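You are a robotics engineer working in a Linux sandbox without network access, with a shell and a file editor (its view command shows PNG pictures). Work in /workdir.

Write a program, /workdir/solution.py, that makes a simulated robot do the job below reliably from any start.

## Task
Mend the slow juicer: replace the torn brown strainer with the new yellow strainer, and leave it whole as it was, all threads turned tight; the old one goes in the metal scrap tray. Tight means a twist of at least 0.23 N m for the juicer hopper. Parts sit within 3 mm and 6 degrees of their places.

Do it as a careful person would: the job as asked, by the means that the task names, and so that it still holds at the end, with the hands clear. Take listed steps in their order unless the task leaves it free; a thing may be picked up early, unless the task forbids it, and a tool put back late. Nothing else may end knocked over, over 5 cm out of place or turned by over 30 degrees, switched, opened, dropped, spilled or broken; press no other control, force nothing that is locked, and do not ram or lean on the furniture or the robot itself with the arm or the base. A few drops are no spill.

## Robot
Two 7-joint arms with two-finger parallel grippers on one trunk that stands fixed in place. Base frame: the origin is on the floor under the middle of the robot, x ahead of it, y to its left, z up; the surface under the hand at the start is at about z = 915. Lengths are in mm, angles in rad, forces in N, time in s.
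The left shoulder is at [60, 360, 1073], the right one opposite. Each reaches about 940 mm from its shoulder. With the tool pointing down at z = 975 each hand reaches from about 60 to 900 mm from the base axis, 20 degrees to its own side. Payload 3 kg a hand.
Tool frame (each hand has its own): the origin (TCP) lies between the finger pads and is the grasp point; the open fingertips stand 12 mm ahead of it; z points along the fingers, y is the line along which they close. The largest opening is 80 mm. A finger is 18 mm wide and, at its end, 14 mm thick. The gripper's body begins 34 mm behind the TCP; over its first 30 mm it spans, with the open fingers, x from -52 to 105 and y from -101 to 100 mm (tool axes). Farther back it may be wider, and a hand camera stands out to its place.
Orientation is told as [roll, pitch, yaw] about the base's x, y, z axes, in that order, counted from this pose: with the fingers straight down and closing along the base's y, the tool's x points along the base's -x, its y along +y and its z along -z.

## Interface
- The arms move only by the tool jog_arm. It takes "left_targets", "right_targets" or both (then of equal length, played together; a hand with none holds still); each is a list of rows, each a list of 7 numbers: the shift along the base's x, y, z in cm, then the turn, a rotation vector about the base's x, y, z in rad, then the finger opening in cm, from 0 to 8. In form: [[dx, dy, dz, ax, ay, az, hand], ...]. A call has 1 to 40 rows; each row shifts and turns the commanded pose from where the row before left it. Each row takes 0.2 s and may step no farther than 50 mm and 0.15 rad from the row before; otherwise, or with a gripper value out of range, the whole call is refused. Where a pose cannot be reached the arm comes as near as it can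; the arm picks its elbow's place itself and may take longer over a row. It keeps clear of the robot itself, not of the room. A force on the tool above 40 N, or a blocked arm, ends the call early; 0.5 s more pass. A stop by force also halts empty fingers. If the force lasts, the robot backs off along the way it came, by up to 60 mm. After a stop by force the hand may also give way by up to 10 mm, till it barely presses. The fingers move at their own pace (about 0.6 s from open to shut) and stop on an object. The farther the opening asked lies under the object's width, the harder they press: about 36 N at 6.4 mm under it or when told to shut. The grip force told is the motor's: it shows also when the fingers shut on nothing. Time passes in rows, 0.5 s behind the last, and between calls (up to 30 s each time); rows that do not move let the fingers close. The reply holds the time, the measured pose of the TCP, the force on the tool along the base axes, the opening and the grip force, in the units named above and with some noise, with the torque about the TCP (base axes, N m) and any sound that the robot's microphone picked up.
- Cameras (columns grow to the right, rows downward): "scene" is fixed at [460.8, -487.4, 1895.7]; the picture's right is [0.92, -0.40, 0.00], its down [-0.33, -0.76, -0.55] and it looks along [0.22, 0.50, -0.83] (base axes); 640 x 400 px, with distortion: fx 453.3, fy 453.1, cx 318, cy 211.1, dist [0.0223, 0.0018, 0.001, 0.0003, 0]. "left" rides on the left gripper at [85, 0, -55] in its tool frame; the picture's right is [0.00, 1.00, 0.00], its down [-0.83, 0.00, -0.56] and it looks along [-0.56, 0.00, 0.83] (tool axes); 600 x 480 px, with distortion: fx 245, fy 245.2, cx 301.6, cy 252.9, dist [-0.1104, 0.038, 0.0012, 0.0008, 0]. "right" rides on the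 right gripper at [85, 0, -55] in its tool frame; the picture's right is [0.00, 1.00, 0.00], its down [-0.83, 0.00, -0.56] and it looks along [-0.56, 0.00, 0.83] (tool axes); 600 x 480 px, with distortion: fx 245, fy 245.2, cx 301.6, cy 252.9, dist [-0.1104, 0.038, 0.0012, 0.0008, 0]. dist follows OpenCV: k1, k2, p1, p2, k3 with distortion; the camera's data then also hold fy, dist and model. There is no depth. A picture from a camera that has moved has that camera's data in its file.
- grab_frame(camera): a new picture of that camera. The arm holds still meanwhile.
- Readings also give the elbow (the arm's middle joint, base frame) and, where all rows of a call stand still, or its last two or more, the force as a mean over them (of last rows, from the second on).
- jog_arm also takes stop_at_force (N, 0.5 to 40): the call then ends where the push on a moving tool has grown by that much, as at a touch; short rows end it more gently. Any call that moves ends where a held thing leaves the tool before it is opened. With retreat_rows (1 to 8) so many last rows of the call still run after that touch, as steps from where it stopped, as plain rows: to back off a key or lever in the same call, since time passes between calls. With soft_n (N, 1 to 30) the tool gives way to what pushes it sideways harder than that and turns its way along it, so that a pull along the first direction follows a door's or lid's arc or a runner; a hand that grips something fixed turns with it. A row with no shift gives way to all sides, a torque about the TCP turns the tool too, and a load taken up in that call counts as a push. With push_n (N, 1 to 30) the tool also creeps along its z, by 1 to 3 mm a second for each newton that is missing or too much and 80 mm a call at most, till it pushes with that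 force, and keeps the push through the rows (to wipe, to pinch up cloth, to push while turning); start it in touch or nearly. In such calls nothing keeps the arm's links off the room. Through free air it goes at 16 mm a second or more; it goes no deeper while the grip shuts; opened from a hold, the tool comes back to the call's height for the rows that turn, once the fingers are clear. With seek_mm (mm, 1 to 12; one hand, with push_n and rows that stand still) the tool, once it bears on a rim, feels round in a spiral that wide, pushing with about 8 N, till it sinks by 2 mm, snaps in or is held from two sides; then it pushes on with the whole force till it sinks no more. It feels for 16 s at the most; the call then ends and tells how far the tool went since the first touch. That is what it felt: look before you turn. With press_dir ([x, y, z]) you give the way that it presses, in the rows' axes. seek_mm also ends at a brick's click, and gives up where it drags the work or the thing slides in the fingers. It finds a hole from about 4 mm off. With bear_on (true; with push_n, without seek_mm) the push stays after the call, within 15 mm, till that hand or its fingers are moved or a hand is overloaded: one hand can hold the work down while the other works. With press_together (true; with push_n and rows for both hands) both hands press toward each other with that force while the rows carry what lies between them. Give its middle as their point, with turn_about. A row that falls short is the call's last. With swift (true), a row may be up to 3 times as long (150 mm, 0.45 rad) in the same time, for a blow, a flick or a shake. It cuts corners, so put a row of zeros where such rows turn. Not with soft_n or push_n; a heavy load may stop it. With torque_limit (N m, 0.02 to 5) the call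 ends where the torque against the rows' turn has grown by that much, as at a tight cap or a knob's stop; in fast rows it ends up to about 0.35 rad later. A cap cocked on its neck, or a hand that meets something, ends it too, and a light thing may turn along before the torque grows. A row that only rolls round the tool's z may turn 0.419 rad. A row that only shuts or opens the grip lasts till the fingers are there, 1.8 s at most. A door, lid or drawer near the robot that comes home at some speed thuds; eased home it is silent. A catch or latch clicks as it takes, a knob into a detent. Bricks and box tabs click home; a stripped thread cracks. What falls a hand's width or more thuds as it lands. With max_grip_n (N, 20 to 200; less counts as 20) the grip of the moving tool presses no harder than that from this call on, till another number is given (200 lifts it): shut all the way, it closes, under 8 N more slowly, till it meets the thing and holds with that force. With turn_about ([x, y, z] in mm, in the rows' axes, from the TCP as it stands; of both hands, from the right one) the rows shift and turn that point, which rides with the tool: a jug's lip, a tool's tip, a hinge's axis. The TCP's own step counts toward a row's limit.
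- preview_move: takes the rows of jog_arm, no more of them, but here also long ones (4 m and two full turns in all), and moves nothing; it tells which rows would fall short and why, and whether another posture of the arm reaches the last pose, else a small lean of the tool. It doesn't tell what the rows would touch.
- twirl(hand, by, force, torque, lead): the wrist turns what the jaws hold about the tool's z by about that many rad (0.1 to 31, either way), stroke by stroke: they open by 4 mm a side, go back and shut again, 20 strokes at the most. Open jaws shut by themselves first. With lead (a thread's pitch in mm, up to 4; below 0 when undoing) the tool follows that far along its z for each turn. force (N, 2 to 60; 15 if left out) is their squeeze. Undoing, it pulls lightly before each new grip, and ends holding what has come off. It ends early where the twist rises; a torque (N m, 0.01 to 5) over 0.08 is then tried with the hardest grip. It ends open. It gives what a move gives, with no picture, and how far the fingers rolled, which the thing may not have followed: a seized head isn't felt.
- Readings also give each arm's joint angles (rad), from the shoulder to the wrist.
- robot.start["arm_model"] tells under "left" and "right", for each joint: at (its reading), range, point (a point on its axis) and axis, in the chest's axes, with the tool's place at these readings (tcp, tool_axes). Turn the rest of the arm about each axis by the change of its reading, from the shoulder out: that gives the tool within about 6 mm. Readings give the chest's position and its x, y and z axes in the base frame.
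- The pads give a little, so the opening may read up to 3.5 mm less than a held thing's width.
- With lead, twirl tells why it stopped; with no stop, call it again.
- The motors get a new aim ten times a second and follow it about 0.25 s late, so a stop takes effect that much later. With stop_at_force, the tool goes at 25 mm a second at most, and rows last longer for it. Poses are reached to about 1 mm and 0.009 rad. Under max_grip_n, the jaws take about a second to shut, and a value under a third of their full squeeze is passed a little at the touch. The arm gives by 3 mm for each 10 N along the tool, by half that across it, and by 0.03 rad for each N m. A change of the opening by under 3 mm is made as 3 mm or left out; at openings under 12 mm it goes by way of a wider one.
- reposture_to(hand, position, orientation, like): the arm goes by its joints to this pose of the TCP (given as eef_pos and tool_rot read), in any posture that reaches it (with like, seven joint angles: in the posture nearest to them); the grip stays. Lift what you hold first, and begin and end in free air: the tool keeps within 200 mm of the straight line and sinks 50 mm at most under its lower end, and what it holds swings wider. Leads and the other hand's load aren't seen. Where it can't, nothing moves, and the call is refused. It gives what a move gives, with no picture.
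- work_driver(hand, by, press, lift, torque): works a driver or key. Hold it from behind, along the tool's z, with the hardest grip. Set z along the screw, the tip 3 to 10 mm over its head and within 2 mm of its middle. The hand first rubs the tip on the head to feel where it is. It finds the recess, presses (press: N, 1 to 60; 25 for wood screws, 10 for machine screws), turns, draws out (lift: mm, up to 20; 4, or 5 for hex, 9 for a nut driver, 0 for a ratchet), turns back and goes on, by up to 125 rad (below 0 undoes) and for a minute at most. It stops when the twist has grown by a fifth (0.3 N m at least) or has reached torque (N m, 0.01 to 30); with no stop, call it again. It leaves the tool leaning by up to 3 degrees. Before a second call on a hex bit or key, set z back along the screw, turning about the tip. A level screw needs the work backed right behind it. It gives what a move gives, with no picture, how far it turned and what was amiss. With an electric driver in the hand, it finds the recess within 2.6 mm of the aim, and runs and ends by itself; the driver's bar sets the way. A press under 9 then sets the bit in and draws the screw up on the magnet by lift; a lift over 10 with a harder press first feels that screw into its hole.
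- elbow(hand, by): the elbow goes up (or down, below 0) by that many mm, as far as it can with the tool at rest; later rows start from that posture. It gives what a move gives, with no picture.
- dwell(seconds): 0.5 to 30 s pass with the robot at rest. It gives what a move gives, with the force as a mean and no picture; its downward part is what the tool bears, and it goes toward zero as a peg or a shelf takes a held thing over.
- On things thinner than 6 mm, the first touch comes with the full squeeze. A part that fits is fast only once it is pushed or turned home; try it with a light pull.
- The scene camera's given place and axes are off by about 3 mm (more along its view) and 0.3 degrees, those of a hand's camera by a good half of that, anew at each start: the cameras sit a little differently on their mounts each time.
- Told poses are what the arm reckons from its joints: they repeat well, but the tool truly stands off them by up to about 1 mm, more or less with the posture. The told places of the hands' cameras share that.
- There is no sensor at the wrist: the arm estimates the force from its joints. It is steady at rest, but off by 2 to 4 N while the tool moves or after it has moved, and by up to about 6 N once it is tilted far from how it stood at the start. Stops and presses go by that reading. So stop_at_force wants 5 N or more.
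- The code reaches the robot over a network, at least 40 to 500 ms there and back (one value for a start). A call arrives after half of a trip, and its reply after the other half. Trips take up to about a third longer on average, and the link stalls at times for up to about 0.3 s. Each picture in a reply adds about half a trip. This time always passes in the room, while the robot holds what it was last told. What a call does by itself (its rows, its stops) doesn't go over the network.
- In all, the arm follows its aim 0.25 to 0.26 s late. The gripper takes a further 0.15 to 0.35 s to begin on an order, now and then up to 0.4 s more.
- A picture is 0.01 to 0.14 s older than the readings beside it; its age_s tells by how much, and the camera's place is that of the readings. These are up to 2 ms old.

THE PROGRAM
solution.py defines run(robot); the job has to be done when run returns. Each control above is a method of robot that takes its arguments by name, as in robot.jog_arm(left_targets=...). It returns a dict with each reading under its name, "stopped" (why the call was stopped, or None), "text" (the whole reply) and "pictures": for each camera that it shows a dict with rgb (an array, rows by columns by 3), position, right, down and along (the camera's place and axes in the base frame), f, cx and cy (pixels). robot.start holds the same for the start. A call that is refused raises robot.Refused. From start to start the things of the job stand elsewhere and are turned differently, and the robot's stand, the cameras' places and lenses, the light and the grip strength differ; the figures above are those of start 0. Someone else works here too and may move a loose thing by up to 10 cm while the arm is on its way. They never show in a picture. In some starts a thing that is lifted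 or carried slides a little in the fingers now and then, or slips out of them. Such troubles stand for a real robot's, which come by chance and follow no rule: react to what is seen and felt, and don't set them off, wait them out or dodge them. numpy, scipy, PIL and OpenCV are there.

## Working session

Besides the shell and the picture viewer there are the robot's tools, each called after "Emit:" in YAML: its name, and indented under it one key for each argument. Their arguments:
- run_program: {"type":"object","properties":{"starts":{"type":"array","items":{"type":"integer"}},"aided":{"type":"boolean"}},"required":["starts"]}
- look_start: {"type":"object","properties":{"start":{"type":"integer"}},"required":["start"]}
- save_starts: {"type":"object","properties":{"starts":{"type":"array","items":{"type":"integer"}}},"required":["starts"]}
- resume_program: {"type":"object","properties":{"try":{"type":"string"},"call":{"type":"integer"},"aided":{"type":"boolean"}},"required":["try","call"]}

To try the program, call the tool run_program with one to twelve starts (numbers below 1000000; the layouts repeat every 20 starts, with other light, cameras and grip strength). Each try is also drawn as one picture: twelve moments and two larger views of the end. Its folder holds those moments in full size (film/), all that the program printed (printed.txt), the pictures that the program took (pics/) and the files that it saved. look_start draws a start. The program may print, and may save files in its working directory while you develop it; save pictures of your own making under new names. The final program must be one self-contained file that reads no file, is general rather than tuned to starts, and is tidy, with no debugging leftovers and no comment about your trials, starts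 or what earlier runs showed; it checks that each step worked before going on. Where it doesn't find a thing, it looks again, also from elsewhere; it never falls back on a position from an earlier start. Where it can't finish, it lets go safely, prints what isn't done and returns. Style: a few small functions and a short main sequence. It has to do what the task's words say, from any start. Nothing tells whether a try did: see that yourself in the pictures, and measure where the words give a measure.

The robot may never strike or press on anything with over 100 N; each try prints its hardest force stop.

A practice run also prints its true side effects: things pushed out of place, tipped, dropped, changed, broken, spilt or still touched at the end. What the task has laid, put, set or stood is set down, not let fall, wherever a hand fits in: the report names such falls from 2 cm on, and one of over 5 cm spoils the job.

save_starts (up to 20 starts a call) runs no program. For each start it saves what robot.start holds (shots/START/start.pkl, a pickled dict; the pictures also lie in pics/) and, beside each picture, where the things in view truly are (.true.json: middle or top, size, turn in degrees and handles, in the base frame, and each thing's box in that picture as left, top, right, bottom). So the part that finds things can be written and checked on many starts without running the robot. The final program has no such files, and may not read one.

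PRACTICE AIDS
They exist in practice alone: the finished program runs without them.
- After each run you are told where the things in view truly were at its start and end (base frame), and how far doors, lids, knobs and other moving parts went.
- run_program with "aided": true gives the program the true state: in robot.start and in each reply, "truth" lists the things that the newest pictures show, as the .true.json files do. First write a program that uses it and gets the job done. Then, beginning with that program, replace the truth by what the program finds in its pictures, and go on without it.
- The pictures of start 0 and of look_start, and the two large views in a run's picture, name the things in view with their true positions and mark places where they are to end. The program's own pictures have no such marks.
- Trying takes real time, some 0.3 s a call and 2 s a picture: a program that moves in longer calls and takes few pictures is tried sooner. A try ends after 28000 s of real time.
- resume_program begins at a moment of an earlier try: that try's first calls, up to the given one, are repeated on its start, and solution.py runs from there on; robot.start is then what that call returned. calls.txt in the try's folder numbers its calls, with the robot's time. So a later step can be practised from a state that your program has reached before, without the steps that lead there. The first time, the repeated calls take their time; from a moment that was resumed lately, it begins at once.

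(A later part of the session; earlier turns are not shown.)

```bash
cd /workdir; wc -l main.py; cat main.py | sed -n 1,400p
```

```text
780 main.py
"""Mend the slow juicer: take it apart, swap the torn strainer for the new one, rebuild it.

Lengths are in mm, in the base frame. A thing's pose is the middle of its top and its axis.
Things are found by fitting their outlines to the edges in the hand cameras' pictures.
"""
from collections import namedtuple
from functools import partial

import cv2
import numpy as np
from scipy.spatial.transform import Rotation

UP = np.array([0.0, 0.0, 1.0])
LEVEL = np.array([1.0, 1.0, 0.0])
FINGERS_DOWN = np.diag([-1.0, 1.0, -1.0])
FINGERTIPS = 12.0  # ahead of the TCP
COUNTER = 915.0
TRAY_FLOOR, TRAY_RIM = COUNTER + 4, COUNTER + 28
TIGHT = 0.4  # N m, with a margin over the 0.23 that the hopper needs
THREAD_TURN, THREAD_RISE = 1.6, 1.45  # the hopper's thread: its length in rad, and mm per rad

# profile: (radius, height from the top), foot first; rings: further circles on it;
# shade: a circle on it and the range of its brightness beside the counter's;
# least: the edge match that counts as seen; slack: its freedom in height and tilt;
# round_from: the height from which it is truly round.
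Shape = namedtuple("Shape", "profile rings shade least slack round_from", defaults=(-np.inf,))
PLUG = Shape(((20.5, -80), (22.7, -78), (22.7, -25.5), (28.4, -25.4), (28, -20.5), (13, -20), (13, -2), (11.8, -0.4)),
             (), (8, 0, 0.6, 9), 0.36, (2, 0.003))
FUNNEL = Shape(((73.5, -85), (73.5, -71.5), (27, -53), (27, 0)), ((24.5, 0),), (50, -62, 0, 0.65), 0.45, (4, 0.1))
SCREW = Shape(((20, -72), (25.5, -34), (9, -19), (8.7, -0.8)), (), (5, 0, 0, 0.65), 0.3, (0.3, 0.003), -20)
BASKET = Shape(((30, -72), (30, -64), (47, -10.1), (50, -10), (50, 0)), ((46, 0),), (30, 0, 0, 0.7), 0.5, (5, 0.15))
EMPTY_BOWL = Shape(((69, -84), (16.5, -70), (15.5, -64)), ((69, 0),), (40, -76, 0.5, 9), 0.4, (0.3, 0.003))
WHOLE_LID = FUNNEL._replace(profile=FUNNEL.profile + ((28.4, 0.1), (28, 4.5), (13, 5), (13, 23), (11.8, 24.6)),
                            rings=(), least=0.42, slack=(4, 0.003))

# seat: the height of its top in the juicer; entry: how far above that it first meets the juicer;
# grip: the TCP's height from its top; loose, firm: finger openings (cm); width: the reading when held;
# fallen: the tilt of its axis and the height of its top when it lies on its side.
# The strainers are held from inside, by spreading the fingers against the rim.
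Part = namedtuple("Part", "name shape seat entry grip loose firm width fallen", defaults=(0,) * 6)
BOWL = Part("bowl", EMPTY_BOWL, COUNTER + 205)
OLD = Part("torn strainer", BASKET, COUNTER + 203, 10, 1, 4.5, 7, 63.3, (1.26, 51))
NEW = OLD._replace(name="new strainer")
AUGER = Part("auger", SCREW, COUNTER + 213, 24, -6, 4.5, 0, 17.2, (1.5, 28))
HOPPER = Part("hopper", FUNNEL, COUNTER + 280, 10, -17, 8, 0, 54)
PUSHER = Part("pusher", PLUG, COUNTER + 305, 55, -4.5, 5, 0, 24.3, (1.46, 31))


class Setback(Exception):
    """A step went wrong; it may be tried again."""


# ---------------------------------------------------------------- geometry

def unit(vector):
    return vector / np.linalg.norm(vector, axis=-1, keepdims=True)


def apart(a, b):
    return np.linalg.norm(np.subtract(a, b)[..., :2], axis=-1)


def at_height(point, z):
    return point * LEVEL + z * UP


def heading(vector):
    return np.arctan2(vector[..., 1], vector[..., 0])


def turn(vector):
    return Rotation.from_rotvec(vector).as_matrix()


def tipped_to(axis):
    """The least turn that takes the vertical to this axis."""
    return turn(np.cross(UP, axis) / np.sinc(np.arccos(np.clip(axis[2], -1, 1)) / np.pi))


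def turn_between(start, end):
    return Rotation.from_matrix(end @ start.T).as_rotvec()


def tilted_axes(tilt, count):
    return [turn(UP * a) @ [np.sin(tilt), 0, np.cos(tilt)] for a in np.arange(count) * 2 * np.pi / count]


def lies(axis):
    return axis[2] < 0.6


def grid(half, step):
    line = np.arange(-half + step / 2, half, step)
    return np.stack(np.meshgrid(line, line, [0.0], indexing="ij"), -1).reshape(-1, 3)


def height(part):
    return -part.shape.profile[0][1]


def radius(part):
    return max(r for r, _ in part.shape.profile + part.shape.rings)


# ---------------------------------------------------------------- seeing

def sample(image, uv):
    uv = uv.astype(np.float32)
    return cv2.remap(image, uv[..., 0], uv[..., 1], cv2.INTER_LINEAR)


class View:
    """A hand camera's picture with its colours, its edge directions and its lens."""

    def __init__(self, picture, opening, correction):
        self.picture, self.opening = picture, opening
        self.eye = np.array(picture["position"], float) + correction
        self.axes = np.array([picture[k] for k in ("right", "down", "along")], float)
        lab = cv2.cvtColor(picture["rgb"].astype(np.float32) / 255, cv2.COLOR_RGB2Lab) * np.float32([1, 1.5, 1.5])
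        self.lab = cv2.GaussianBlur(lab, (0, 0), 0.7)
        clear = self.shows(np.dstack(np.indices(lab.shape[:2])[::-1]))
        self.brightness = np.percentile(lab[clear, 0], 75)
        gy, gx = np.gradient(cv2.GaussianBlur(lab, (0, 0), 1.2), axis=(0, 1))
        xx, yy, xy = (gx * gx).sum(2), (gy * gy).sum(2), (gx * gy).sum(2)
        doubled = np.dstack([xx - yy, 2 * xy]) * (clear / (xx + yy + 1))[..., None]
        self.directions = cv2.GaussianBlur(doubled.astype(np.float32), (0, 0), 1.2)

    def project(self, points):
        lens = self.picture
        rays = (points - self.eye) @ self.axes.T
        x, y = (np.clip(rays[..., k] / np.maximum(rays[..., 2], 1), -3, 3) for k in (0, 1))
        k1, k2, p1, p2, k3 = lens["dist"]
        r2 = x * x + y * y
        gain = 1 + r2 * (k1 + r2 * (k2 + r2 * k3))
        u = x * gain + 2 * p1 * x * y + p2 * (r2 + 2 * x * x)
        v = y * gain + 2 * p2 * x * y + p1 * (r2 + 2 * y * y)
        return np.stack([lens["f"] * u + lens["cx"], lens["fy"] * v + lens["cy"]], -1)

    def shows(self, uv):
        """Which of these pixels lie in the picture and are not covered by the hand."""
        u, v = uv[..., 0], uv[..., 1]
        below = v - self.picture["cy"]
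        between_fingers = (abs(u - self.picture["cx"]) < 1.1 * self.opening) & (below < 165)
        return (u > 4) & (u < self.lab.shape[1] - 4) & (v > 4) & ((below < 61) | between_fingers)

    def normals(self, points, tangents):
        return unit(self.project(points + 0.1 * tangents) - self.project(points) + 1e-9)[:, ::-1] * [1, -1]

    def match(self, points, tangents, shifts):
        """How well the picture's edges run along this outline (-1 to 1), for each shift of it."""
        a, b = self.normals(points, tangents).T
        seen = sample(self.directions, self.project(points + shifts[:, None]))
        return (seen * np.c_[a * a - b * b, 2 * a * b]).sum(2).mean(1)

    def nearest_edges(self, uv, normals, span):
        """How far along each normal the next edge lies (px), and whether there is one."""
        steps = np.arange(-span - 1, span + 1.1, 0.5)
        lines = uv[:, None] + steps[:, None] * normals[:, None]
        aside = 1.5 * normals[:, None, ::-1] * [1, -1]
        colour = sum(sample(self.lab, lines + k * aside) for k in (-1, 0, 1)) / 3
        slope = np.linalg.norm(colour[:, 2:] - colour[:, :-2], axis=2)
        before, here, after, steps = slope[:, :-2], slope[:, 1:-1], slope[:, 2:], steps[2:-2]
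        peaks = here * ((here >= before) & (here >= after))
        best = np.arange(len(uv)), np.argmax(peaks * np.exp(-(steps / span) ** 2), 1)
        fraction = 0.25 * (before - after)[best] / np.minimum((before - 2 * here + after)[best], -1e-6)
        return steps[best[1]] + fraction, peaks[best] > 1.2

    def shade_fits(self, shape, top, axis):
        r, z, low, high = shape.shade
        circle = top + z * axis + r * np.array(tilted_axes(np.pi / 2, 16)) @ tipped_to(axis).T
        return low < np.median(sample(self.lab, self.project(circle[None]))[..., 0]) / self.brightness < high


def outline(shape, top, axis, eye):
    """Points and tangents along those edges of a round thing that the eye can see."""
    frame = tipped_to(axis)
    eye = (eye - top) @ frame
    rows = [(r, a, z, 1, 0, 0) for r, z in shape.profile + shape.rings
            for a in np.linspace(0, 2 * np.pi, int(12 + 1.2 * r), endpoint=False)]
    for (r0, z0), (r1, z1) in zip(shape.profile, shape.profile[1:]):
        flare = (r1 - r0) / (z1 - z0)
        grazing = (r0 - flare * (z0 - eye[2])) / (np.hypot(eye[0], eye[1]) + 1e-6)
        if abs(grazing) < 1:
            rows += [(r0 + flare * (z - z0), heading(eye) + side * np.arccos(grazing), z, 0, flare, 1)
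                     for z in np.arange(z0 + 2, z1, 3) for side in (-1, 1)]
    r, a, z, around, out, up = np.array(rows).T
    points = np.c_[r * np.cos(a), r * np.sin(a), z]
    tangents = np.c_[out * np.cos(a) - around * np.sin(a), out * np.sin(a) + around * np.cos(a), up]
    radii, heights = np.array(shape.profile).T
    rays = points[:, None] + np.arange(1, 120, 2)[:, None] * unit(eye - points)[:, None]
    seen = ~(apart(rays, UP) < np.interp(rays[..., 2], heights, radii, 0, 0) - 0.3).any(1)
    return top + points[seen] @ frame.T, tangents[seen] @ frame.T


def tray_outline(middle, yaw, _eye):
    """Points and tangents along the rim and the floor of the square tray."""
    side = np.array([(half, along, z) for half, z in ((74, 0), (66, TRAY_FLOOR - TRAY_RIM))
                     for along in np.linspace(-52, 52, 10)])
    frames = [turn(UP * (yaw + k * np.pi / 2)) for k in range(4)]
    return middle + np.vstack([side @ f.T for f in frames]), np.repeat([f[:, 1] for f in frames], len(side), 0)


def search(view, edges, centre, half, variants, step=3):
    """(match, place, variant) for the best place in each tile of a level square, best first."""
    tile = min(half, 30)
    shifts, peaks = grid(tile, step), []
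    for middle in centre + grid(half, 2 * tile):
        for variant in variants:
            matches = view.match(*edges(middle, variant, view.eye), shifts)
            peaks.append((matches.max(), middle + shifts[matches.argmax()], variant))
    return sorted(peaks, key=lambda peak: -peak[0])


def fit(view, shape, top, axis, slack, spans):
    """Pull a pose onto the edges near it. slack: its freedom sideways, in height and in tilt."""
    scale = np.repeat(slack, (2, 1, 2))
    across = tipped_to(axis)[:, :2]
    change, now_top, now_axis = np.zeros(5), top, axis
    for span in spans:
        points, tangents = outline(shape, now_top, now_axis, view.eye)
        uv, normals = view.project(points), view.normals(points, tangents)
        miss, good = view.nearest_edges(uv, normals, span)
        good &= view.shows(uv) & ((points - now_top) @ now_axis > shape.round_from)
        motions = list(np.eye(3)) + [np.cross(about, points - now_top) for about in across.T]
        slopes = np.array([((view.project(points + 1e-3 * s * m) - uv) * normals).sum(1) * 1e3
                           for m, s in zip(motions, scale)]).T
        step = np.zeros(5)
        for _ in range(5):
            weights = 0.1 * good / (1 + ((miss - slopes @ step) * 3 / span) ** 2) ** 2
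            step = np.linalg.solve(slopes.T * weights @ slopes + np.eye(5), slopes.T @ (weights * miss) - change)
        change += step
        now_top, now_axis = top + (change * scale)[:3], turn(across @ (change * scale)[3:]) @ axis
    points, tangents = outline(shape, now_top, now_axis, view.eye)
    in_sight = max(view.shows(view.project(points)).mean(), 0.6)
    return view.match(points, tangents, np.zeros((1, 3)))[0] / in_sight, now_top, now_axis


def best_fit(view, shape, guesses, slack):
    """The best (top, axis) that any of the guesses leads to, or None if none is good enough."""
    fits = [fit(view, shape, top, axis, slack, spans)
            for top, axis in guesses for spans in ((3, 2, 2), (8, 6, 4, 3, 2, 2))]
    score, *pose = max(fits, key=lambda f: f[0], default=(0,))
    return tuple(pose) if score > shape.least else None


def locate(view, shape, centre, half, taken=(), axes=None):
    """The pose of a thing whose top lies in a level square, but in none of the taken (middle, radius)."""
    edges = partial(outline, shape)
    axes = axes or [UP] + (tilted_axes(0.26, 8) if shape.slack[1] > 0.05 else [])
    peaks = [(top, axis) for _, top, axis in search(view, edges, centre, half, axes)[:200]
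             if view.shade_fits(shape, top, axis) and all(apart(top, middle) > r for middle, r in taken)]
    guesses = [search(view, edges, top, 3, [axis], step=1)[0][1:] for top, axis in peaks[:8]]
    return best_fit(view, shape, guesses, (6, 2, 0.1) if lies(axes[0]) else (6, *shape.slack))


def locate_fallen(view, part, centre, half, taken=()):
    tilt, z = part.fallen
    return locate(view, part.shape, at_height(centre, COUNTER + z), half, taken, tilted_axes(tilt, 24))


def locate_tray(view, centre, half, least):
    score, middle, _ = search(view, tray_outline, at_height(centre, TRAY_RIM), half, np.radians(range(0, 90, 6)))[0]
    return middle if score > least else None


def free_counter(view, centre, half=480, step=4):
    """Places on the counter, and how much bare counter lies all round each."""
    places = at_height(centre, COUNTER) + grid(half, step)
    uv = view.project(places).reshape(2 * half // step, -1, 2)
    colour = cv2.GaussianBlur(cv2.medianBlur(sample(view.lab, uv), 5), (0, 0), 1)
    slope = np.linalg.norm(np.dstack(np.gradient(colour, axis=(0, 1))), axis=2)
    bare = np.pad(view.shows(uv) & (slope < 2), 1).astype(np.uint8)
    _, labels, sizes, _ = cv2.connectedComponentsWithStats(bare, connectivity=4)
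    counter = labels == 1 + np.argmax(sizes[1:, cv2.CC_STAT_AREA])
    return places, step * cv2.distanceTransform(counter.astype(np.uint8), cv2.DIST_L2, 5)[1:-1, 1:-1].ravel()


# ---------------------------------------------------------------- one arm

class Arm:
    def __init__(self, robot, side):
        self.robot, self.side = robot, side
        self.sign = 1 if side == "left" else -1
        self.shoulder = np.array([60, 360 * self.sign, 1073.0])
        self.lookouts = [np.array([x, y * self.sign, COUNTER + 415]) for x, y in ((480, 300), (560, 160), (540, 480))]
        self.opening, self.camera_error = 8.0, np.zeros(3)
        self.load = self.load_top = self.load_axis = None  # what is held, and its pose in the tool's frame
        self.spin, self.rest = 0.0, None  # how the hand was spun to take it, and where it may be put down
        self.read(robot.start)

    def read(self, reply):
        self.position = np.array(reply[f"{self.side}_eef_pos"], float)
        self.rotation = Rotation.from_euler("xyz", reply[f"{self.side}_tool_rot"]).as_matrix() @ FINGERS_DOWN
        self.width, self.twist = reply[f"{self.side}_width"], reply[f"{self.side}_ft_torque"][2]

    def jog(self, rows, **options):
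        """Play the rows; returns whether they were stopped."""
        for first in range(0, len(rows), 40):
            targets = np.array(rows[first:first + 40], float).tolist()
            reply = self.robot.jog_arm(**{f"{self.side}_targets": targets}, **options)
            self.read(reply)
            if self.load and abs(self.width - self.load.width) > 3.5:
                name, self.load = self.load.name, None
                raise Setback(f"the {name} slipped out of the fingers")
            if reply["stopped"]:
                return True
        return False

    def move(self, goal, rotation=None, step=20, floor=None, touch=None):
        """Go straight to a pose, but not under the floor. With touch (N), returns whether it touched."""
        rotation = self.rotation if rotation is None else rotation
        for _ in range(2):
            swing = turn_between(self.rotation, rotation)
            count = 1 + int(max(np.linalg.norm(goal - self.position) / step, np.linalg.norm(swing) / 0.12))
            rows, place, facing = [], self.position, self.rotation
            for share in np.arange(1, count + 1) / count:
                to = self.position + share * (goal - self.position)
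                to[2] = max(to[2], floor(to) if floor else 0)
                leaning = self.leaning(to, turn(share * swing) @ self.rotation)
                shift, twist = (to - place) / 10, turn_between(facing, leaning)
                parts = 1 + int(max(np.linalg.norm(shift) / 4, np.linalg.norm(twist) / 0.145))
                rows += [[*shift / parts, *twist / parts, self.opening]] * parts
                place, facing = to, leaning
            if touch:
                return self.jog(rows, stop_at_force=touch)
            if self.jog(rows):
                break
            if np.linalg.norm(place - self.position) < 5:
                return False
        raise Setback(f"the {self.side} hand did not get where it was sent")

    def settle(self, goal, rotation, tip=np.zeros(3)):
        """Go to a pose and trim it until the tip (a point in the tool's frame) is truly over its place."""
        self.move(goal, rotation)
        for _ in range(4):
            miss = (goal + rotation @ tip - self.position - self.rotation @ tip) * LEVEL
            if np.linalg.norm(miss) < 0.6:
                return
            self.move(self.position + miss)

    def fingers(self, *openings):
        self.opening = openings[-1]
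        rows = [[0] * 6 + [opening] for opening in openings + openings[-1:]]
        if self.jog(rows):
            self.jog(rows[-2:])

    def release(self):
        """Let go of the load where it stands; returns the pose of it."""
        part, self.load = self.load, None
        pose = self.position + self.rotation @ self.load_top, self.rotation @ self.load_axis
        if part.firm > part.loose:  # spread fingers push down as they close, so ease them off
            self.move(self.position + 1.5 * UP)
            self.fingers(*np.linspace(part.firm, part.loose, 6)[1:])
        else:
            self.fingers(part.loose)
        return pose

    def screw(self, angle, sink=0.0):
        """Aim that much lower, then turn along the hopper's thread; returns the twist felt."""
        count = 1 + int(abs(angle) / 0.12)
        self.jog([[0, 0, -sink / 10, 0, 0, 0, self.opening]]
                 + [[0, 0, THREAD_RISE * angle / count / 10, 0, 0, angle / count, self.opening]] * count)
        return self.twist

    def look(self):
        self.jog([[0] * 6 + [self.opening]])
        picture = self.robot.grab_frame(camera=self.side)["pictures"][self.side]
        return View(picture, self.width, self.rotation @ self.camera_error)

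    def measure_load(self, view):
        """Update the pose of the load in the fingers; returns how far down them it has slid."""
        part = self.load
        if part is not AUGER:  # the fingers hide the auger's only round end
            axis = self.rotation @ self.load_axis
            beside = self.rotation @ (self.load_top - (self.load_top @ self.load_axis) * self.load_axis)
            guesses = [(self.position + beside - z * axis, axis) for z in np.arange(part.grip, FINGERTIPS + 1, 3)]
            pose = best_fit(view, part.shape, guesses, (2, 3, 0.04))
            if not pose:
                return np.inf
            self.load_top, self.load_axis = (pose[0] - self.position) @ self.rotation, pose[1] @ self.rotation
        return self.position[2] - self.load_height() - part.grip

    def load_height(self):
        return (self.position + self.rotation @ self.load_top)[2]

    def outward(self, point):
        return unit((point - self.shoulder) * LEVEL)

    def facing(self, point, spin=0.0, lean=0.0):
        """Fingers down at a point, spun from looking outward, and leaning about the line they close on."""
        return Rotation.from_euler("ZY", [heading(self.outward(point)) + spin, -lean]).as_matrix() @ FINGERS_DOWN

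    def spin_of(self, point, ahead):
        """The spin, within the wrist's range, at which the hand's short side looks this way."""
        return self.sign * ((self.sign * (heading(ahead) - heading(self.outward(point))) + 3.9) % (2 * np.pi) - 3.9)

    def reaches(self, point, rotation):
        wrist = (point - self.shoulder) @ rotation - [0, 0, 207]
        return np.hypot(np.hypot(wrist[0], wrist[1]) - 88, wrist[2]) < 708
```

```bash
cd /workdir; sed -n 400,800p main.py; cat dbg_tail.py; cat rs.sh; cat ed.py
```

```text
    def leaning(self, point, rotation):
        """This rotation, with the fingers swung outward as far as the reach demands."""
        for lean in np.arange(0, 0.7, 0.02):
            leaning = turn(lean * np.cross(self.outward(point), UP)) @ rotation
            if self.reaches(point, leaning):
                return leaning
        raise Setback(f"a place is out of the {self.side} arm's reach")

    def holding_at(self, top, spin=0.0):
        """The tool's pose that holds the load upright with its top at this point."""
        level = tipped_to(self.rotation @ self.load_axis).T @ self.rotation
        rotation = turn(UP * (heading(self.outward(top)) + self.spin + spin - heading(-level[:, 0]))) @ level
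        return top - rotation @ self.load_top, rotation


# ---------------------------------------------------------------- the job

class Job:
    def __init__(self, robot):
        self.left, self.right = Arm(robot, "left"), Arm(robot, "right")
        self.poses = {}  # where each part that is not in a hand was last known to be
        self.counter = {}  # the bare places within each arm's sight
        self.juicer = self.tray = None

    def in_juicer(self, top):
        return apart(top, self.juicer) < 60 and top[2] > BOWL.seat - 40

    def seat(self, part):
        return at_height(self.juicer, part.seat)

    def floor(self, points, part=None):
        """The lowest height at which the TCP may pass these points, with or without a part in the hand."""
        stack = max(top[2] for other, (top, _) in self.poses.items() if other is not part)
        hanging = FINGERTIPS + (height(part) if part else 10)
        return hanging + np.interp(apart(points, self.juicer), [165, 265], [stack + 8, COUNTER + 115])

    def crowding(self, place, rotation):
        """How far the hand's body and camera would reach into the room that the juicer and its spouts need."""
        body = place + np.array([[0, 70, -55], [0, -70, -55], [75, 0, -60], [0, 0, -130]]) @ rotation.T
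        return 0 if self.in_juicer(place) else max(0, 160 - apart(body, self.juicer).min())

    def travel(self, arm, goal, rotation):
        """Up, across and down again, clear of the juicer and of what stands on the counter."""
        floor = partial(self.floor, part=arm.load)
        spins = arm.spin_of(arm.position, -arm.rotation[:, 0]), arm.spin_of(goal, -rotation[:, 0])
        if apart(goal, arm.position) > 30 or np.ptp(spins) > 2.5:
            if arm.position[2] < floor(arm.position) - 2:
                arm.move(at_height(arm.position, floor(arm.position)))
            if np.ptp(spins) > 2.5:  # the shortest turn could run the wrist into its stop
                arm.move(arm.position, arm.facing(arm.position, np.mean(spins)))
            arm.move(goal, rotation, floor=floor)
        if np.linalg.norm(goal - arm.position) > 3 or not np.allclose(rotation, arm.rotation, atol=0.02):
            arm.move(goal, rotation)

    def withdraw(self, arm):
        if self.poses:
            self.travel(arm, arm.lookouts[0], FINGERS_DOWN)

    def scan(self, arm, finder, name):
        """Look from one high place after another until the finder has a result."""
        for lookout in arm.lookouts:
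            arm.move(lookout, FINGERS_DOWN)
            view, centre = arm.look(), lookout + [120, 0, 0]
            if arm not in self.counter:
                self.counter[arm] = free_counter(view, centre)
            found = finder(view, centre)
            if found is not None:
                return found
        raise Setback(f"the {name} was not found")

    def survey(self):
        self.tray = self.scan(self.right, partial(locate_tray, half=330, least=0.72), "scrap tray")
        self.right.move(self.right.lookouts[0], FINGERS_DOWN)
        spare = self.scan(self.left, lambda view, centre: locate(
            view, BASKET._replace(least=0.65), at_height(centre, COUNTER + 78), 330), NEW.name)
        self.juicer, _ = self.scan(self.left, lambda view, centre: locate(
            view, WHOLE_LID, at_height(centre, HOPPER.seat), 330), "juicer")
        self.poses = {part: (self.seat(part), UP) for part in (BOWL, OLD, AUGER, HOPPER, PUSHER)}
        self.poses[NEW] = spare[0], UP
        self.calibrate(self.left, WHOLE_LID, self.seat(HOPPER), 62)

    def calibrate(self, arm, shape, top, above):
        """See the juicer from three sides; that tells its axis from the error in the camera's place."""
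        equations, sightings = [], []
        for spin in (1.4, 0, -1.4):
            place = top + above * UP - 25 * arm.outward(top)
            self.travel(arm, place, arm.facing(place, spin))
            view = arm.look()
            found = locate(view, shape, top, 30) or locate(view, shape, top, 120)
            if not found:
                raise Setback("the juicer was not seen from close by")
            top = at_height(found[0], top[2])
            equations.append(np.c_[np.eye(3)[:, :2], -arm.rotation])
            sightings.append(found[0] - top[2] * UP)
        solution = np.linalg.lstsq(np.vstack(equations), np.concatenate(sightings), rcond=None)[0]
        if np.abs(np.vstack(equations) @ solution - np.concatenate(sightings)).max() > 3:
            raise Setback("the views of the juicer disagree")
        arm.camera_error = arm.camera_error + solution[2:]
        self.shift_juicer(np.r_[solution[:2], 0])

    def shift_juicer(self, place):
        for part, (top, axis) in self.poses.items():
            if self.in_juicer(top):
                self.poses[part] = top + (place - self.juicer) * LEVEL, axis
        self.juicer = place

    def look_over(self, arm, top):
        """Views of the surroundings of a place: from right above it, then from beside that."""
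        for aside in ([0, 0], [-90, 0], [0, 130], [0, -130]):
            place = top + turn(UP * heading(arm.outward(top))) @ [*aside, 90 if self.in_juicer(top) else 150]
            place[2] = max(place[2], self.floor(place) + 25)
            self.travel(arm, place, arm.facing(place))
            yield arm.look()

    def others(self, part):
        """The patches of counter on which the other parts stand."""
        return [(top, radius(other) + radius(part) - 10) for other, (top, _) in self.poses.items()
                if other is not part and (other is BOWL or not self.in_juicer(top))]

    def find_again(self, arm, part):
        top, _ = self.poses[part]
        for view in self.look_over(arm, top):
            found = apart(top, self.juicer) < 120 and locate(view, part.shape, self.seat(part), 30)
            found = found or locate(view, part.shape, at_height(top, COUNTER + height(part)), 180, self.others(part))
            found = found or part.fallen and locate_fallen(view, part, top, 180, self.others(part))
            if found:
                return found
        raise Setback(f"the {part.name} was not found")

    def find_juicer_again(self, arm):
        part = next(p for p in (HOPPER, NEW, OLD, BOWL) if p in self.poses and self.in_juicer(self.poses[p][0]))
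        for view in self.look_over(arm, self.seat(part)):
            found = locate(view, part.shape, self.seat(part), 150)
            if found:
                return self.shift_juicer(found[0])
        raise Setback("the juicer was not found")

    def note(self, part, pose):
        """Record a part's pose and tell whether it is seated; the wide ones then show where the juicer stands."""
        top, axis = pose
        wide = radius(part) > 40
        seated = apart(top, self.juicer) < (40 if wide else 4) and abs(top[2] - part.seat) < 2.2 and axis[2] > 0.998
        if seated and wide:
            self.shift_juicer(top * LEVEL)
        self.poses[part] = pose
        return seated

    def stance(self, arm, part):
        """Choose how to hold a part: within reach at both ends of its way, and clear of the juicer."""
        top, axis = self.poses[part]
        on_counter = not self.in_juicer(top) and not lies(axis)
        arm.rest = at_height(top, COUNTER) if on_counter else self.free_place(arm, part)
        if lies(axis):  # from aslant where it can be stood up at once, else from above to turn it round first
            arm.spin, spin = 0.0, arm.spin_of(top, axis)
            aslant = arm.facing(top, spin, -0.8)
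            at_once = part.shape is BASKET or (np.cos(spin) < -0.7 and not self.crowding(top, aslant))
            return aslant if at_once else arm.facing(top, spin)
        ends = top + 22 * UP, arm.rest + (height(part) + 22) * UP, at_height(self.juicer, self.floor(self.juicer, part))
        ways = [(abs(lean) + 0.15 * abs(spin) + 0.02 * self.crowding(top, arm.facing(top, spin, lean)), spin, lean)
                for spin in arm.sign * 0.3 * np.arange(-10, 2) for lean in 0.05 * np.arange(-9, 10)
                if all(arm.reaches(end, arm.facing(end, spin, lean)) for end in ends)]
        if not ways:
            raise Setback(f"the {part.name} is out of reach")
        _, arm.spin, lean = min(ways)
        return tipped_to(axis) @ arm.facing(top, arm.spin, lean)

    def approach(self, arm, part):
        """Hover over a part, following it until a close look confirms its pose; returns the tool's rotation."""
        for _ in range(6):
            top, axis = self.poses[part]
            rotation = self.stance(arm, part)
            self.travel(arm, top + (55 * UP + 20 * axis if lies(axis) else 44 * axis + 15 * rotation[:, 0]), rotation)
            view = arm.look()
            close = locate_fallen(view, part, top, 30) if lies(axis) else locate(view, part.shape, top, 30)
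            self.note(part, close or self.find_again(arm, part))
            if close and np.linalg.norm(close[0] - top) < 5 and np.linalg.norm(close[1] - axis) < 0.06:
                return turn(np.cross(axis, close[1])) @ rotation
        raise Setback(f"the {part.name} could not be pinned down")

    def pick(self, arm, part):
        arm.fingers(part.loose)
        rotation = self.approach(arm, part)
        top, axis = self.poses[part]
        arm.settle(top + 22 * axis, rotation)
        arm.move(top + part.grip * axis, step=4, touch=10)
        if np.linalg.norm(top + part.grip * axis - arm.position) > 3:
            raise Setback(f"the fingers met something on their way to the {part.name}")
        arm.fingers(part.firm)
        if abs(arm.width - part.width) > 3:
            raise Setback(f"the fingers missed the {part.name}")
        del self.poses[part]
        arm.load, arm.load_axis = part, unit(axis @ arm.rotation * [1, 0, 1])  # the fingers have centred it
        arm.load_top = (top - arm.position) @ arm.rotation * [1, 0, 1]
        if part is HOPPER and self.in_juicer(top):
            arm.screw(0.2, sink=4)  # pressed down, the juicer stays put while the thread comes loose
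            arm.screw(THREAD_TURN, sink=-4)
        start = arm.position
        self.lift(arm, part.entry + 5 if self.in_juicer(top) else 20)
        if not lies(axis) and (arm.measure_load(arm.look()) > 6 or part.width - arm.width > 1.7):
            arm.move(start, step=3, touch=7)
            arm.release()
            self.poses[part] = top, axis
            raise Setback(f"the {part.name} has slid in the fingers")

    def lift(self, arm, rise):
        part = arm.load
        if arm.move(arm.position + rise * UP, step=5, touch=15):
            self.poses[part] = arm.release()
            raise Setback(f"the {part.name} did not come free")

    def free_place(self, arm, part):
        """A bare place for a part: roomy, in easy reach, back from the edge and well clear of the juicer."""
        places, room = self.counter[arm]
        for middle, least in self.others(part):
            room = np.minimum(room, apart(places, middle) - least + radius(part) - 20)
        room = room - radius(part)
        away, reach = apart(places, self.juicer), apart(places, arm.shoulder)
        merit = (np.minimum(room, 30) - 0.2 * np.maximum(reach - 740, 0) - 0.3 * np.maximum(620 - reach, 0)
                 + 0.04 * np.minimum(away, 480) - 0.1 * np.maximum(away - 520, 0))
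        merit[(room < 8) | (reach > 810) | (reach < 350) | (away < 240)] = -np.inf
        if merit.max() == -np.inf:
            raise Setback(f"there is no room for the {part.name}")
        return places[merit.argmax()]

    def set_down(self, arm, ground):
        """Lower the load until it stands on the ground at this point, and let go."""
        part = arm.load
        top = ground + height(part) * UP
        self.travel(arm, *arm.holding_at(top + 36 * UP))
        if not arm.move(arm.position - 48 * UP, step=3, touch=7):
            raise Setback(f"the {part.name} met no ground")
        self.poses[part] = at_height(arm.release()[0], top[2]), UP
        arm.move(arm.position + 45 * UP)

    def park(self, arm):
        self.set_down(arm, arm.rest)

    def put_right(self, arm):
        """Stand a fallen load up; if it is held from above, lay it with its top toward the shoulder instead."""
        part = arm.load
        if arm.load_axis[2] < -0.5:
            return self.park(arm)
        place = arm.rest + (part.fallen[1] + 30) * UP - 30 * arm.outward(arm.rest)
        self.travel(arm, place, arm.facing(place, -np.pi * arm.sign))
        arm.move(place - 40 * UP, step=3, touch=7)
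        self.poses[part] = arm.release()
        arm.move(arm.position + 45 * UP)

    def scrap(self, arm):
        for _ in range(5):
            self.travel(arm, *arm.holding_at(at_height(self.tray, COUNTER + 200)))
            view = arm.look()
            arm.measure_load(view)
            expected, self.tray = self.tray, locate_tray(view, self.tray, 150, 0.42)
            if self.tray is None:
                self.tray = expected
                raise Setback("the scrap tray was not seen under the hand")
            if apart(self.tray, expected) < 12:
                break
        self.set_down(arm, at_height(self.tray, TRAY_FLOOR))
        for view in self.look_over(arm, self.poses[OLD][0]):
            strainer, tray = locate(view, BASKET, self.poses[OLD][0], 60), locate_tray(view, self.tray, 60, 0.35)
            if strainer and tray is not None:
                self.poses[OLD], self.tray = strainer, tray
                if apart(strainer[0], tray) < 30 and strainer[1][2] > 0.98:
                    return
                break
        raise Setback("the torn strainer does not stand in the tray")

    def insert(self, arm):
        """Lower the load into its seat in the juicer; where it catches, lift it and aim anew."""
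        part = arm.load
        spin = THREAD_TURN if part is HOPPER else 0.0
        over = self.floor(self.juicer, part) - part.grip
        deep_enough = part.seat + (part.entry - 4 if part is AUGER else part.entry / 2 + 1)
        self.travel(arm, *arm.holding_at(at_height(self.juicer, over)))
        arm.move(*arm.holding_at(at_height(self.juicer, over), spin))
        for nudge in ([0, 0], [0, 0], [1.3, 0], [-1.3, 0], [0, 1.3], [0, -1.3]):
            view = arm.look()
            if arm.measure_load(view) == np.inf:
                raise Setback(f"the {part.name} sits askew in the fingers")
            neck = part is PUSHER and best_fit(view, FUNNEL, [(self.seat(HOPPER), UP)], (3, 0.5, 0.003))
            seat = at_height(neck[0] if neck else self.juicer, part.seat) + [*nudge, 0]
            ready = arm.holding_at(seat + (part.entry + 8) * UP, spin)
            touched = arm.move(*ready, step=5, touch=7)
            if not touched:
                arm.settle(*ready, arm.load_top - height(part) * arm.load_axis)
                touched = arm.move(arm.position - (part.entry + 15) * UP, step=3, touch=7)
            if arm.load_height() > deep_enough:
                arm.measure_load(arm.look())
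            if touched and arm.load_height() < deep_enough:
                return
            self.lift(arm, over - arm.load_height())
        raise Setback(f"the {part.name} does not go into its seat")

    def tighten(self, arm):
        """Press the hopper down and screw it on until two readings show the twist; returns whether they did."""
        arm.screw(-THREAD_TURN, sink=5)
        twists = [arm.screw(-0.06)]
        for _ in range(6):
            twists.append(arm.screw(-0.06))
            if np.mean(twists[-2:]) > TIGHT:
                return True
        return False

    def install(self, arm):
        part = arm.load
        self.insert(arm)
        fast = part is not HOPPER or self.tighten(arm)
        arm.release()
        self.poses[part] = self.seat(part), UP
        arm.move(at_height(arm.position, part.seat + 44))
        rotation = arm.facing(self.juicer, arm.spin)
        arm.move(self.seat(part) + 44 * UP + 15 * rotation[:, 0], rotation)
        found = locate(arm.look(), part.shape, self.seat(part), 30)
        if not (found and self.note(part, found) and fast):
            raise Setback(f"the {part.name} is not {'seated' if fast else 'tight'}")

    def transfer(self, arm, part, deliver):
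        """Pick a part up and deliver it; after a setback, free the hand, look again and start anew."""
        reason = "it kept falling over"
        for _ in range(8):
            try:
                self.pick(arm, part)
                if not lies(arm.rotation @ arm.load_axis):
                    return deliver(arm)
                self.put_right(arm)
            except Setback as setback:
                reason = setback
                self.recover(arm, part)
        raise Setback(reason)

    def recover(self, arm, part):
        if arm.load:
            self.park(arm)
            self.find_juicer_again(arm)
            return
        arm.fingers(part.loose)
        lost = part not in self.poses
        if lost:
            top = self.seat(part) if self.in_juicer(arm.position) else at_height(arm.position, COUNTER + height(part))
            self.poses[part] = top, UP
        arm.move(at_height(arm.position, max(arm.position[2], self.poses[part][0][2] + 44)))
        if lost:
            self.poses[part] = self.find_again(arm, part)

    def discard_old(self):
        """The arm on the tray's side takes the torn strainer out."""
        self.withdraw(self.left)
        self.calibrate(self.right, BASKET, self.seat(OLD), 48)
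        self.transfer(self.right, OLD, self.scrap)
        self.withdraw(self.right)
        self.find_juicer_again(self.left)

    def finish(self):
        """Put down whatever is still held and take the hands away."""
        for arm in (self.left, self.right):
            try:
                if arm.load:
                    self.park(arm)
                self.withdraw(arm)
            except Setback as setback:
                print(f"The {arm.side} hand is not clear: {setback}.")


def run(robot):
    job = Job(robot)
    steps = [("find the juicer, the new strainer and the tray", job.survey)]
    steps += [(f"take the {part.name} off", partial(job.transfer, job.left, part, job.park))
              for part in (PUSHER, HOPPER, AUGER)]
    steps += [("put the torn strainer in the tray", job.discard_old)]
    steps += [(f"fit the {part.name}", partial(job.transfer, job.left, part, job.install))
              for part in (NEW, AUGER, HOPPER, PUSHER)]
    try:
        while steps:
            steps[0][1]()
            steps.pop(0)
    except (Setback, robot.Refused) as reason:
        print(f"Stopped because {reason}. Not done: {'; '.join(name for name, _ in steps)}.")
    job.finish()


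# ======== practice logging (not part of the final program)
import pickle, time as _time, builtins, traceback
_OUT=open('out.txt','w'); _PICS=[]; _TR={}; _N=[0]
def _log(*a): builtins.print(*a,file=_OUT,flush=True)
class _Spy:
    def __init__(s,r): s._r=r; s.start=r.start; s.Refused=r.Refused
    def __getattr__(s,n):
        def f(**kw):
            r=getattr(s._r,n)(**kw); _N[0]+=1
            for t in r.get('truth') or []: _TR[t['name']]=t
            if n!='grab_frame':
                a='right' if 'right_targets' in kw else 'left'
                k=len(kw.get(a+'_targets',[]))
                ex=[l for l in r['text'].split('\n') if not l.startswith(('time','left','right','chest','stopped','stops so'))]
                _log(f"  {_N[0]} {a[0]}{k} t={r['time']} p={r[a+'_eef_pos']} r={r[a+'_tool_rot']} F={r[a+'_wrist_force']} Tz={r[a+'_ft_torque'][2]} w={r[a+'_width']}",('STOP '+r['stopped'][8:130]) if r['stopped'] else '',ex or '')
            else: s.truth=r.get('truth')
            return r
        return f
_look=Arm.look
def _l(self):
    v=_look(self); pic=dict(v.picture); pic['png']=cv2.imencode('.png',pic.pop('rgb'))[1]
    _PICS.append(dict(name=str(len(_PICS)),pic=pic,truth=self.robot.truth or [],p=self.position,R=self.rotation,width=self.width,err=self.camera_error,call=_N[0])); _log('  PIC',len(_PICS)-1); return v
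Arm.look=_l
_names={id(v):k for k,v in list(globals().items()) if isinstance(v,Shape)}
_TN={'EMPTY_BOWL':[('slow juicer',103)],'PLUG':[('juicer pusher',40)],'FUNNEL':[('juicer hopper',42.5)],'WHOLE_LID':[('juicer hopper',42.5)],'SCREW':[('juicer auger',36)],'BASKET':[('new yellow strainer',36),('torn brown strainer',36)]}
_bf=best_fit
def best_fit(view,shape,guesses,slack):
    p=_bf(view,shape,guesses,slack); n=_names.get(id(shape),'BASKET')
    q=p or _bf(view,shape._replace(least=-9),guesses,slack) if guesses else None
    if q:
        sc=fit(view,shape,*q,slack,())[0]
        er=[q[0]-h*q[1]-_TR[k]['centre'] for k,h in _TN.get(n,[]) if k in _TR]
        _log('  FIT' if p else '  NOFIT',n,'%.2f'%sc,q[0].round(1),np.degrees(q[1][:2]).round(1),'err '+str(min(er,key=np.linalg.norm).round(1)) if er else '')
    else: _log('  NOFIT',n,'no guesses')
    return p
_lt=locate_tray
def locate_tray(view,centre,half,least):
    sc,m,_=search(view,tray_outline,at_height(centre,TRAY_RIM),half,np.radians(range(0,90,6)))[0]; _log('  TRAY %.2f'%sc,m.round()); return m if sc>least else None
def _wrap(cls,n):
    g=getattr(cls,n)
    def f(self,*a,**k):
        if n!='screw': _log('>',n,*[x.name if isinstance(x,Part) else x.side if isinstance(x,Arm) else x.round(1) for x in a if isinstance(x,(Part,Arm,np.ndarray))])
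        try: r=g(self,*a,**k)
        except Setback as e:
            if not getattr(e,'told',0): e.told=1; _log('SETBACK',n,e); builtins.print('setback:',e)
            raise
        if n=='calibrate': _log('  CAL',a[0].camera_error.round(1),self.juicer.round(1))
        if n=='screw': _log('  TWIST %.2f'%r,_TR.get('slow juicer',{}).get('yaw'))
        return r
    setattr(cls,n,f)
for _n in [n for n in vars(Job) if n in ('survey','calibrate','find_again','find_juicer_again','pick','set_down','scrap','insert','tighten','install','recover','finish','put_right')]: _wrap(Job,_n)
_wrap(Arm,'screw')
_run=run
INJECT=[]
_pick=Job.pick; _done=set()
def _p(self,arm,part):
    counter=not self.in_juicer(self.poses[part][0])
    _pick(self,arm,part)
    if counter and part.name in INJECT and part not in _done:
        _done.add(part); rng=np.random.default_rng(int(arm.position.sum()*10)); a=rng.uniform(0,6.28)
        arm.move(arm.position+25*UP); arm.move(arm.position,turn(0.75*np.array([np.cos(a),np.sin(a),0]))@arm.rotation)
        arm.load=None; arm.fingers(part.loose); arm.move(arm.position+50*UP); _log('INJECT',part.name,a); raise Setback('injected')
Job.pick=_p
def run(robot):
    try: _run(_Spy(robot))
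    except Exception: _log(traceback.format_exc()); builtins.print(traceback.format_exc()[-900:])
    finally: pickle.dump(_PICS,open('log.pkl','wb')); _log('END')
#!/bin/bash
for r in runs/$1_*; do echo ${r#runs/} $(grep -E "find_|NOFIT|SETBACK|Trace|stand_up" $r/out.txt | cut -c1-70 | tr '\n' ';') TW $(grep TWIST $r/out.txt | tail -n +3 | awk '{printf "%s ",$2}'); done
s=open('main.py').read()
def rep(a,b,n=1):
    global s
    assert s.count(a)==n,(a,s.count(a))
    s=s.replace(a,b)
def between(a,b,new):
    global s
    i=s.index(a); j=s.index(b,i); s=s[:i]+new+s[j:]
def done(): open('main.py','w').write(s)
```

```bash
cd /workdir; cat main.py dbg_tail.py > solution.py; python -c "import solution" ; rm -f out.txt
```

```text
(no output)
```

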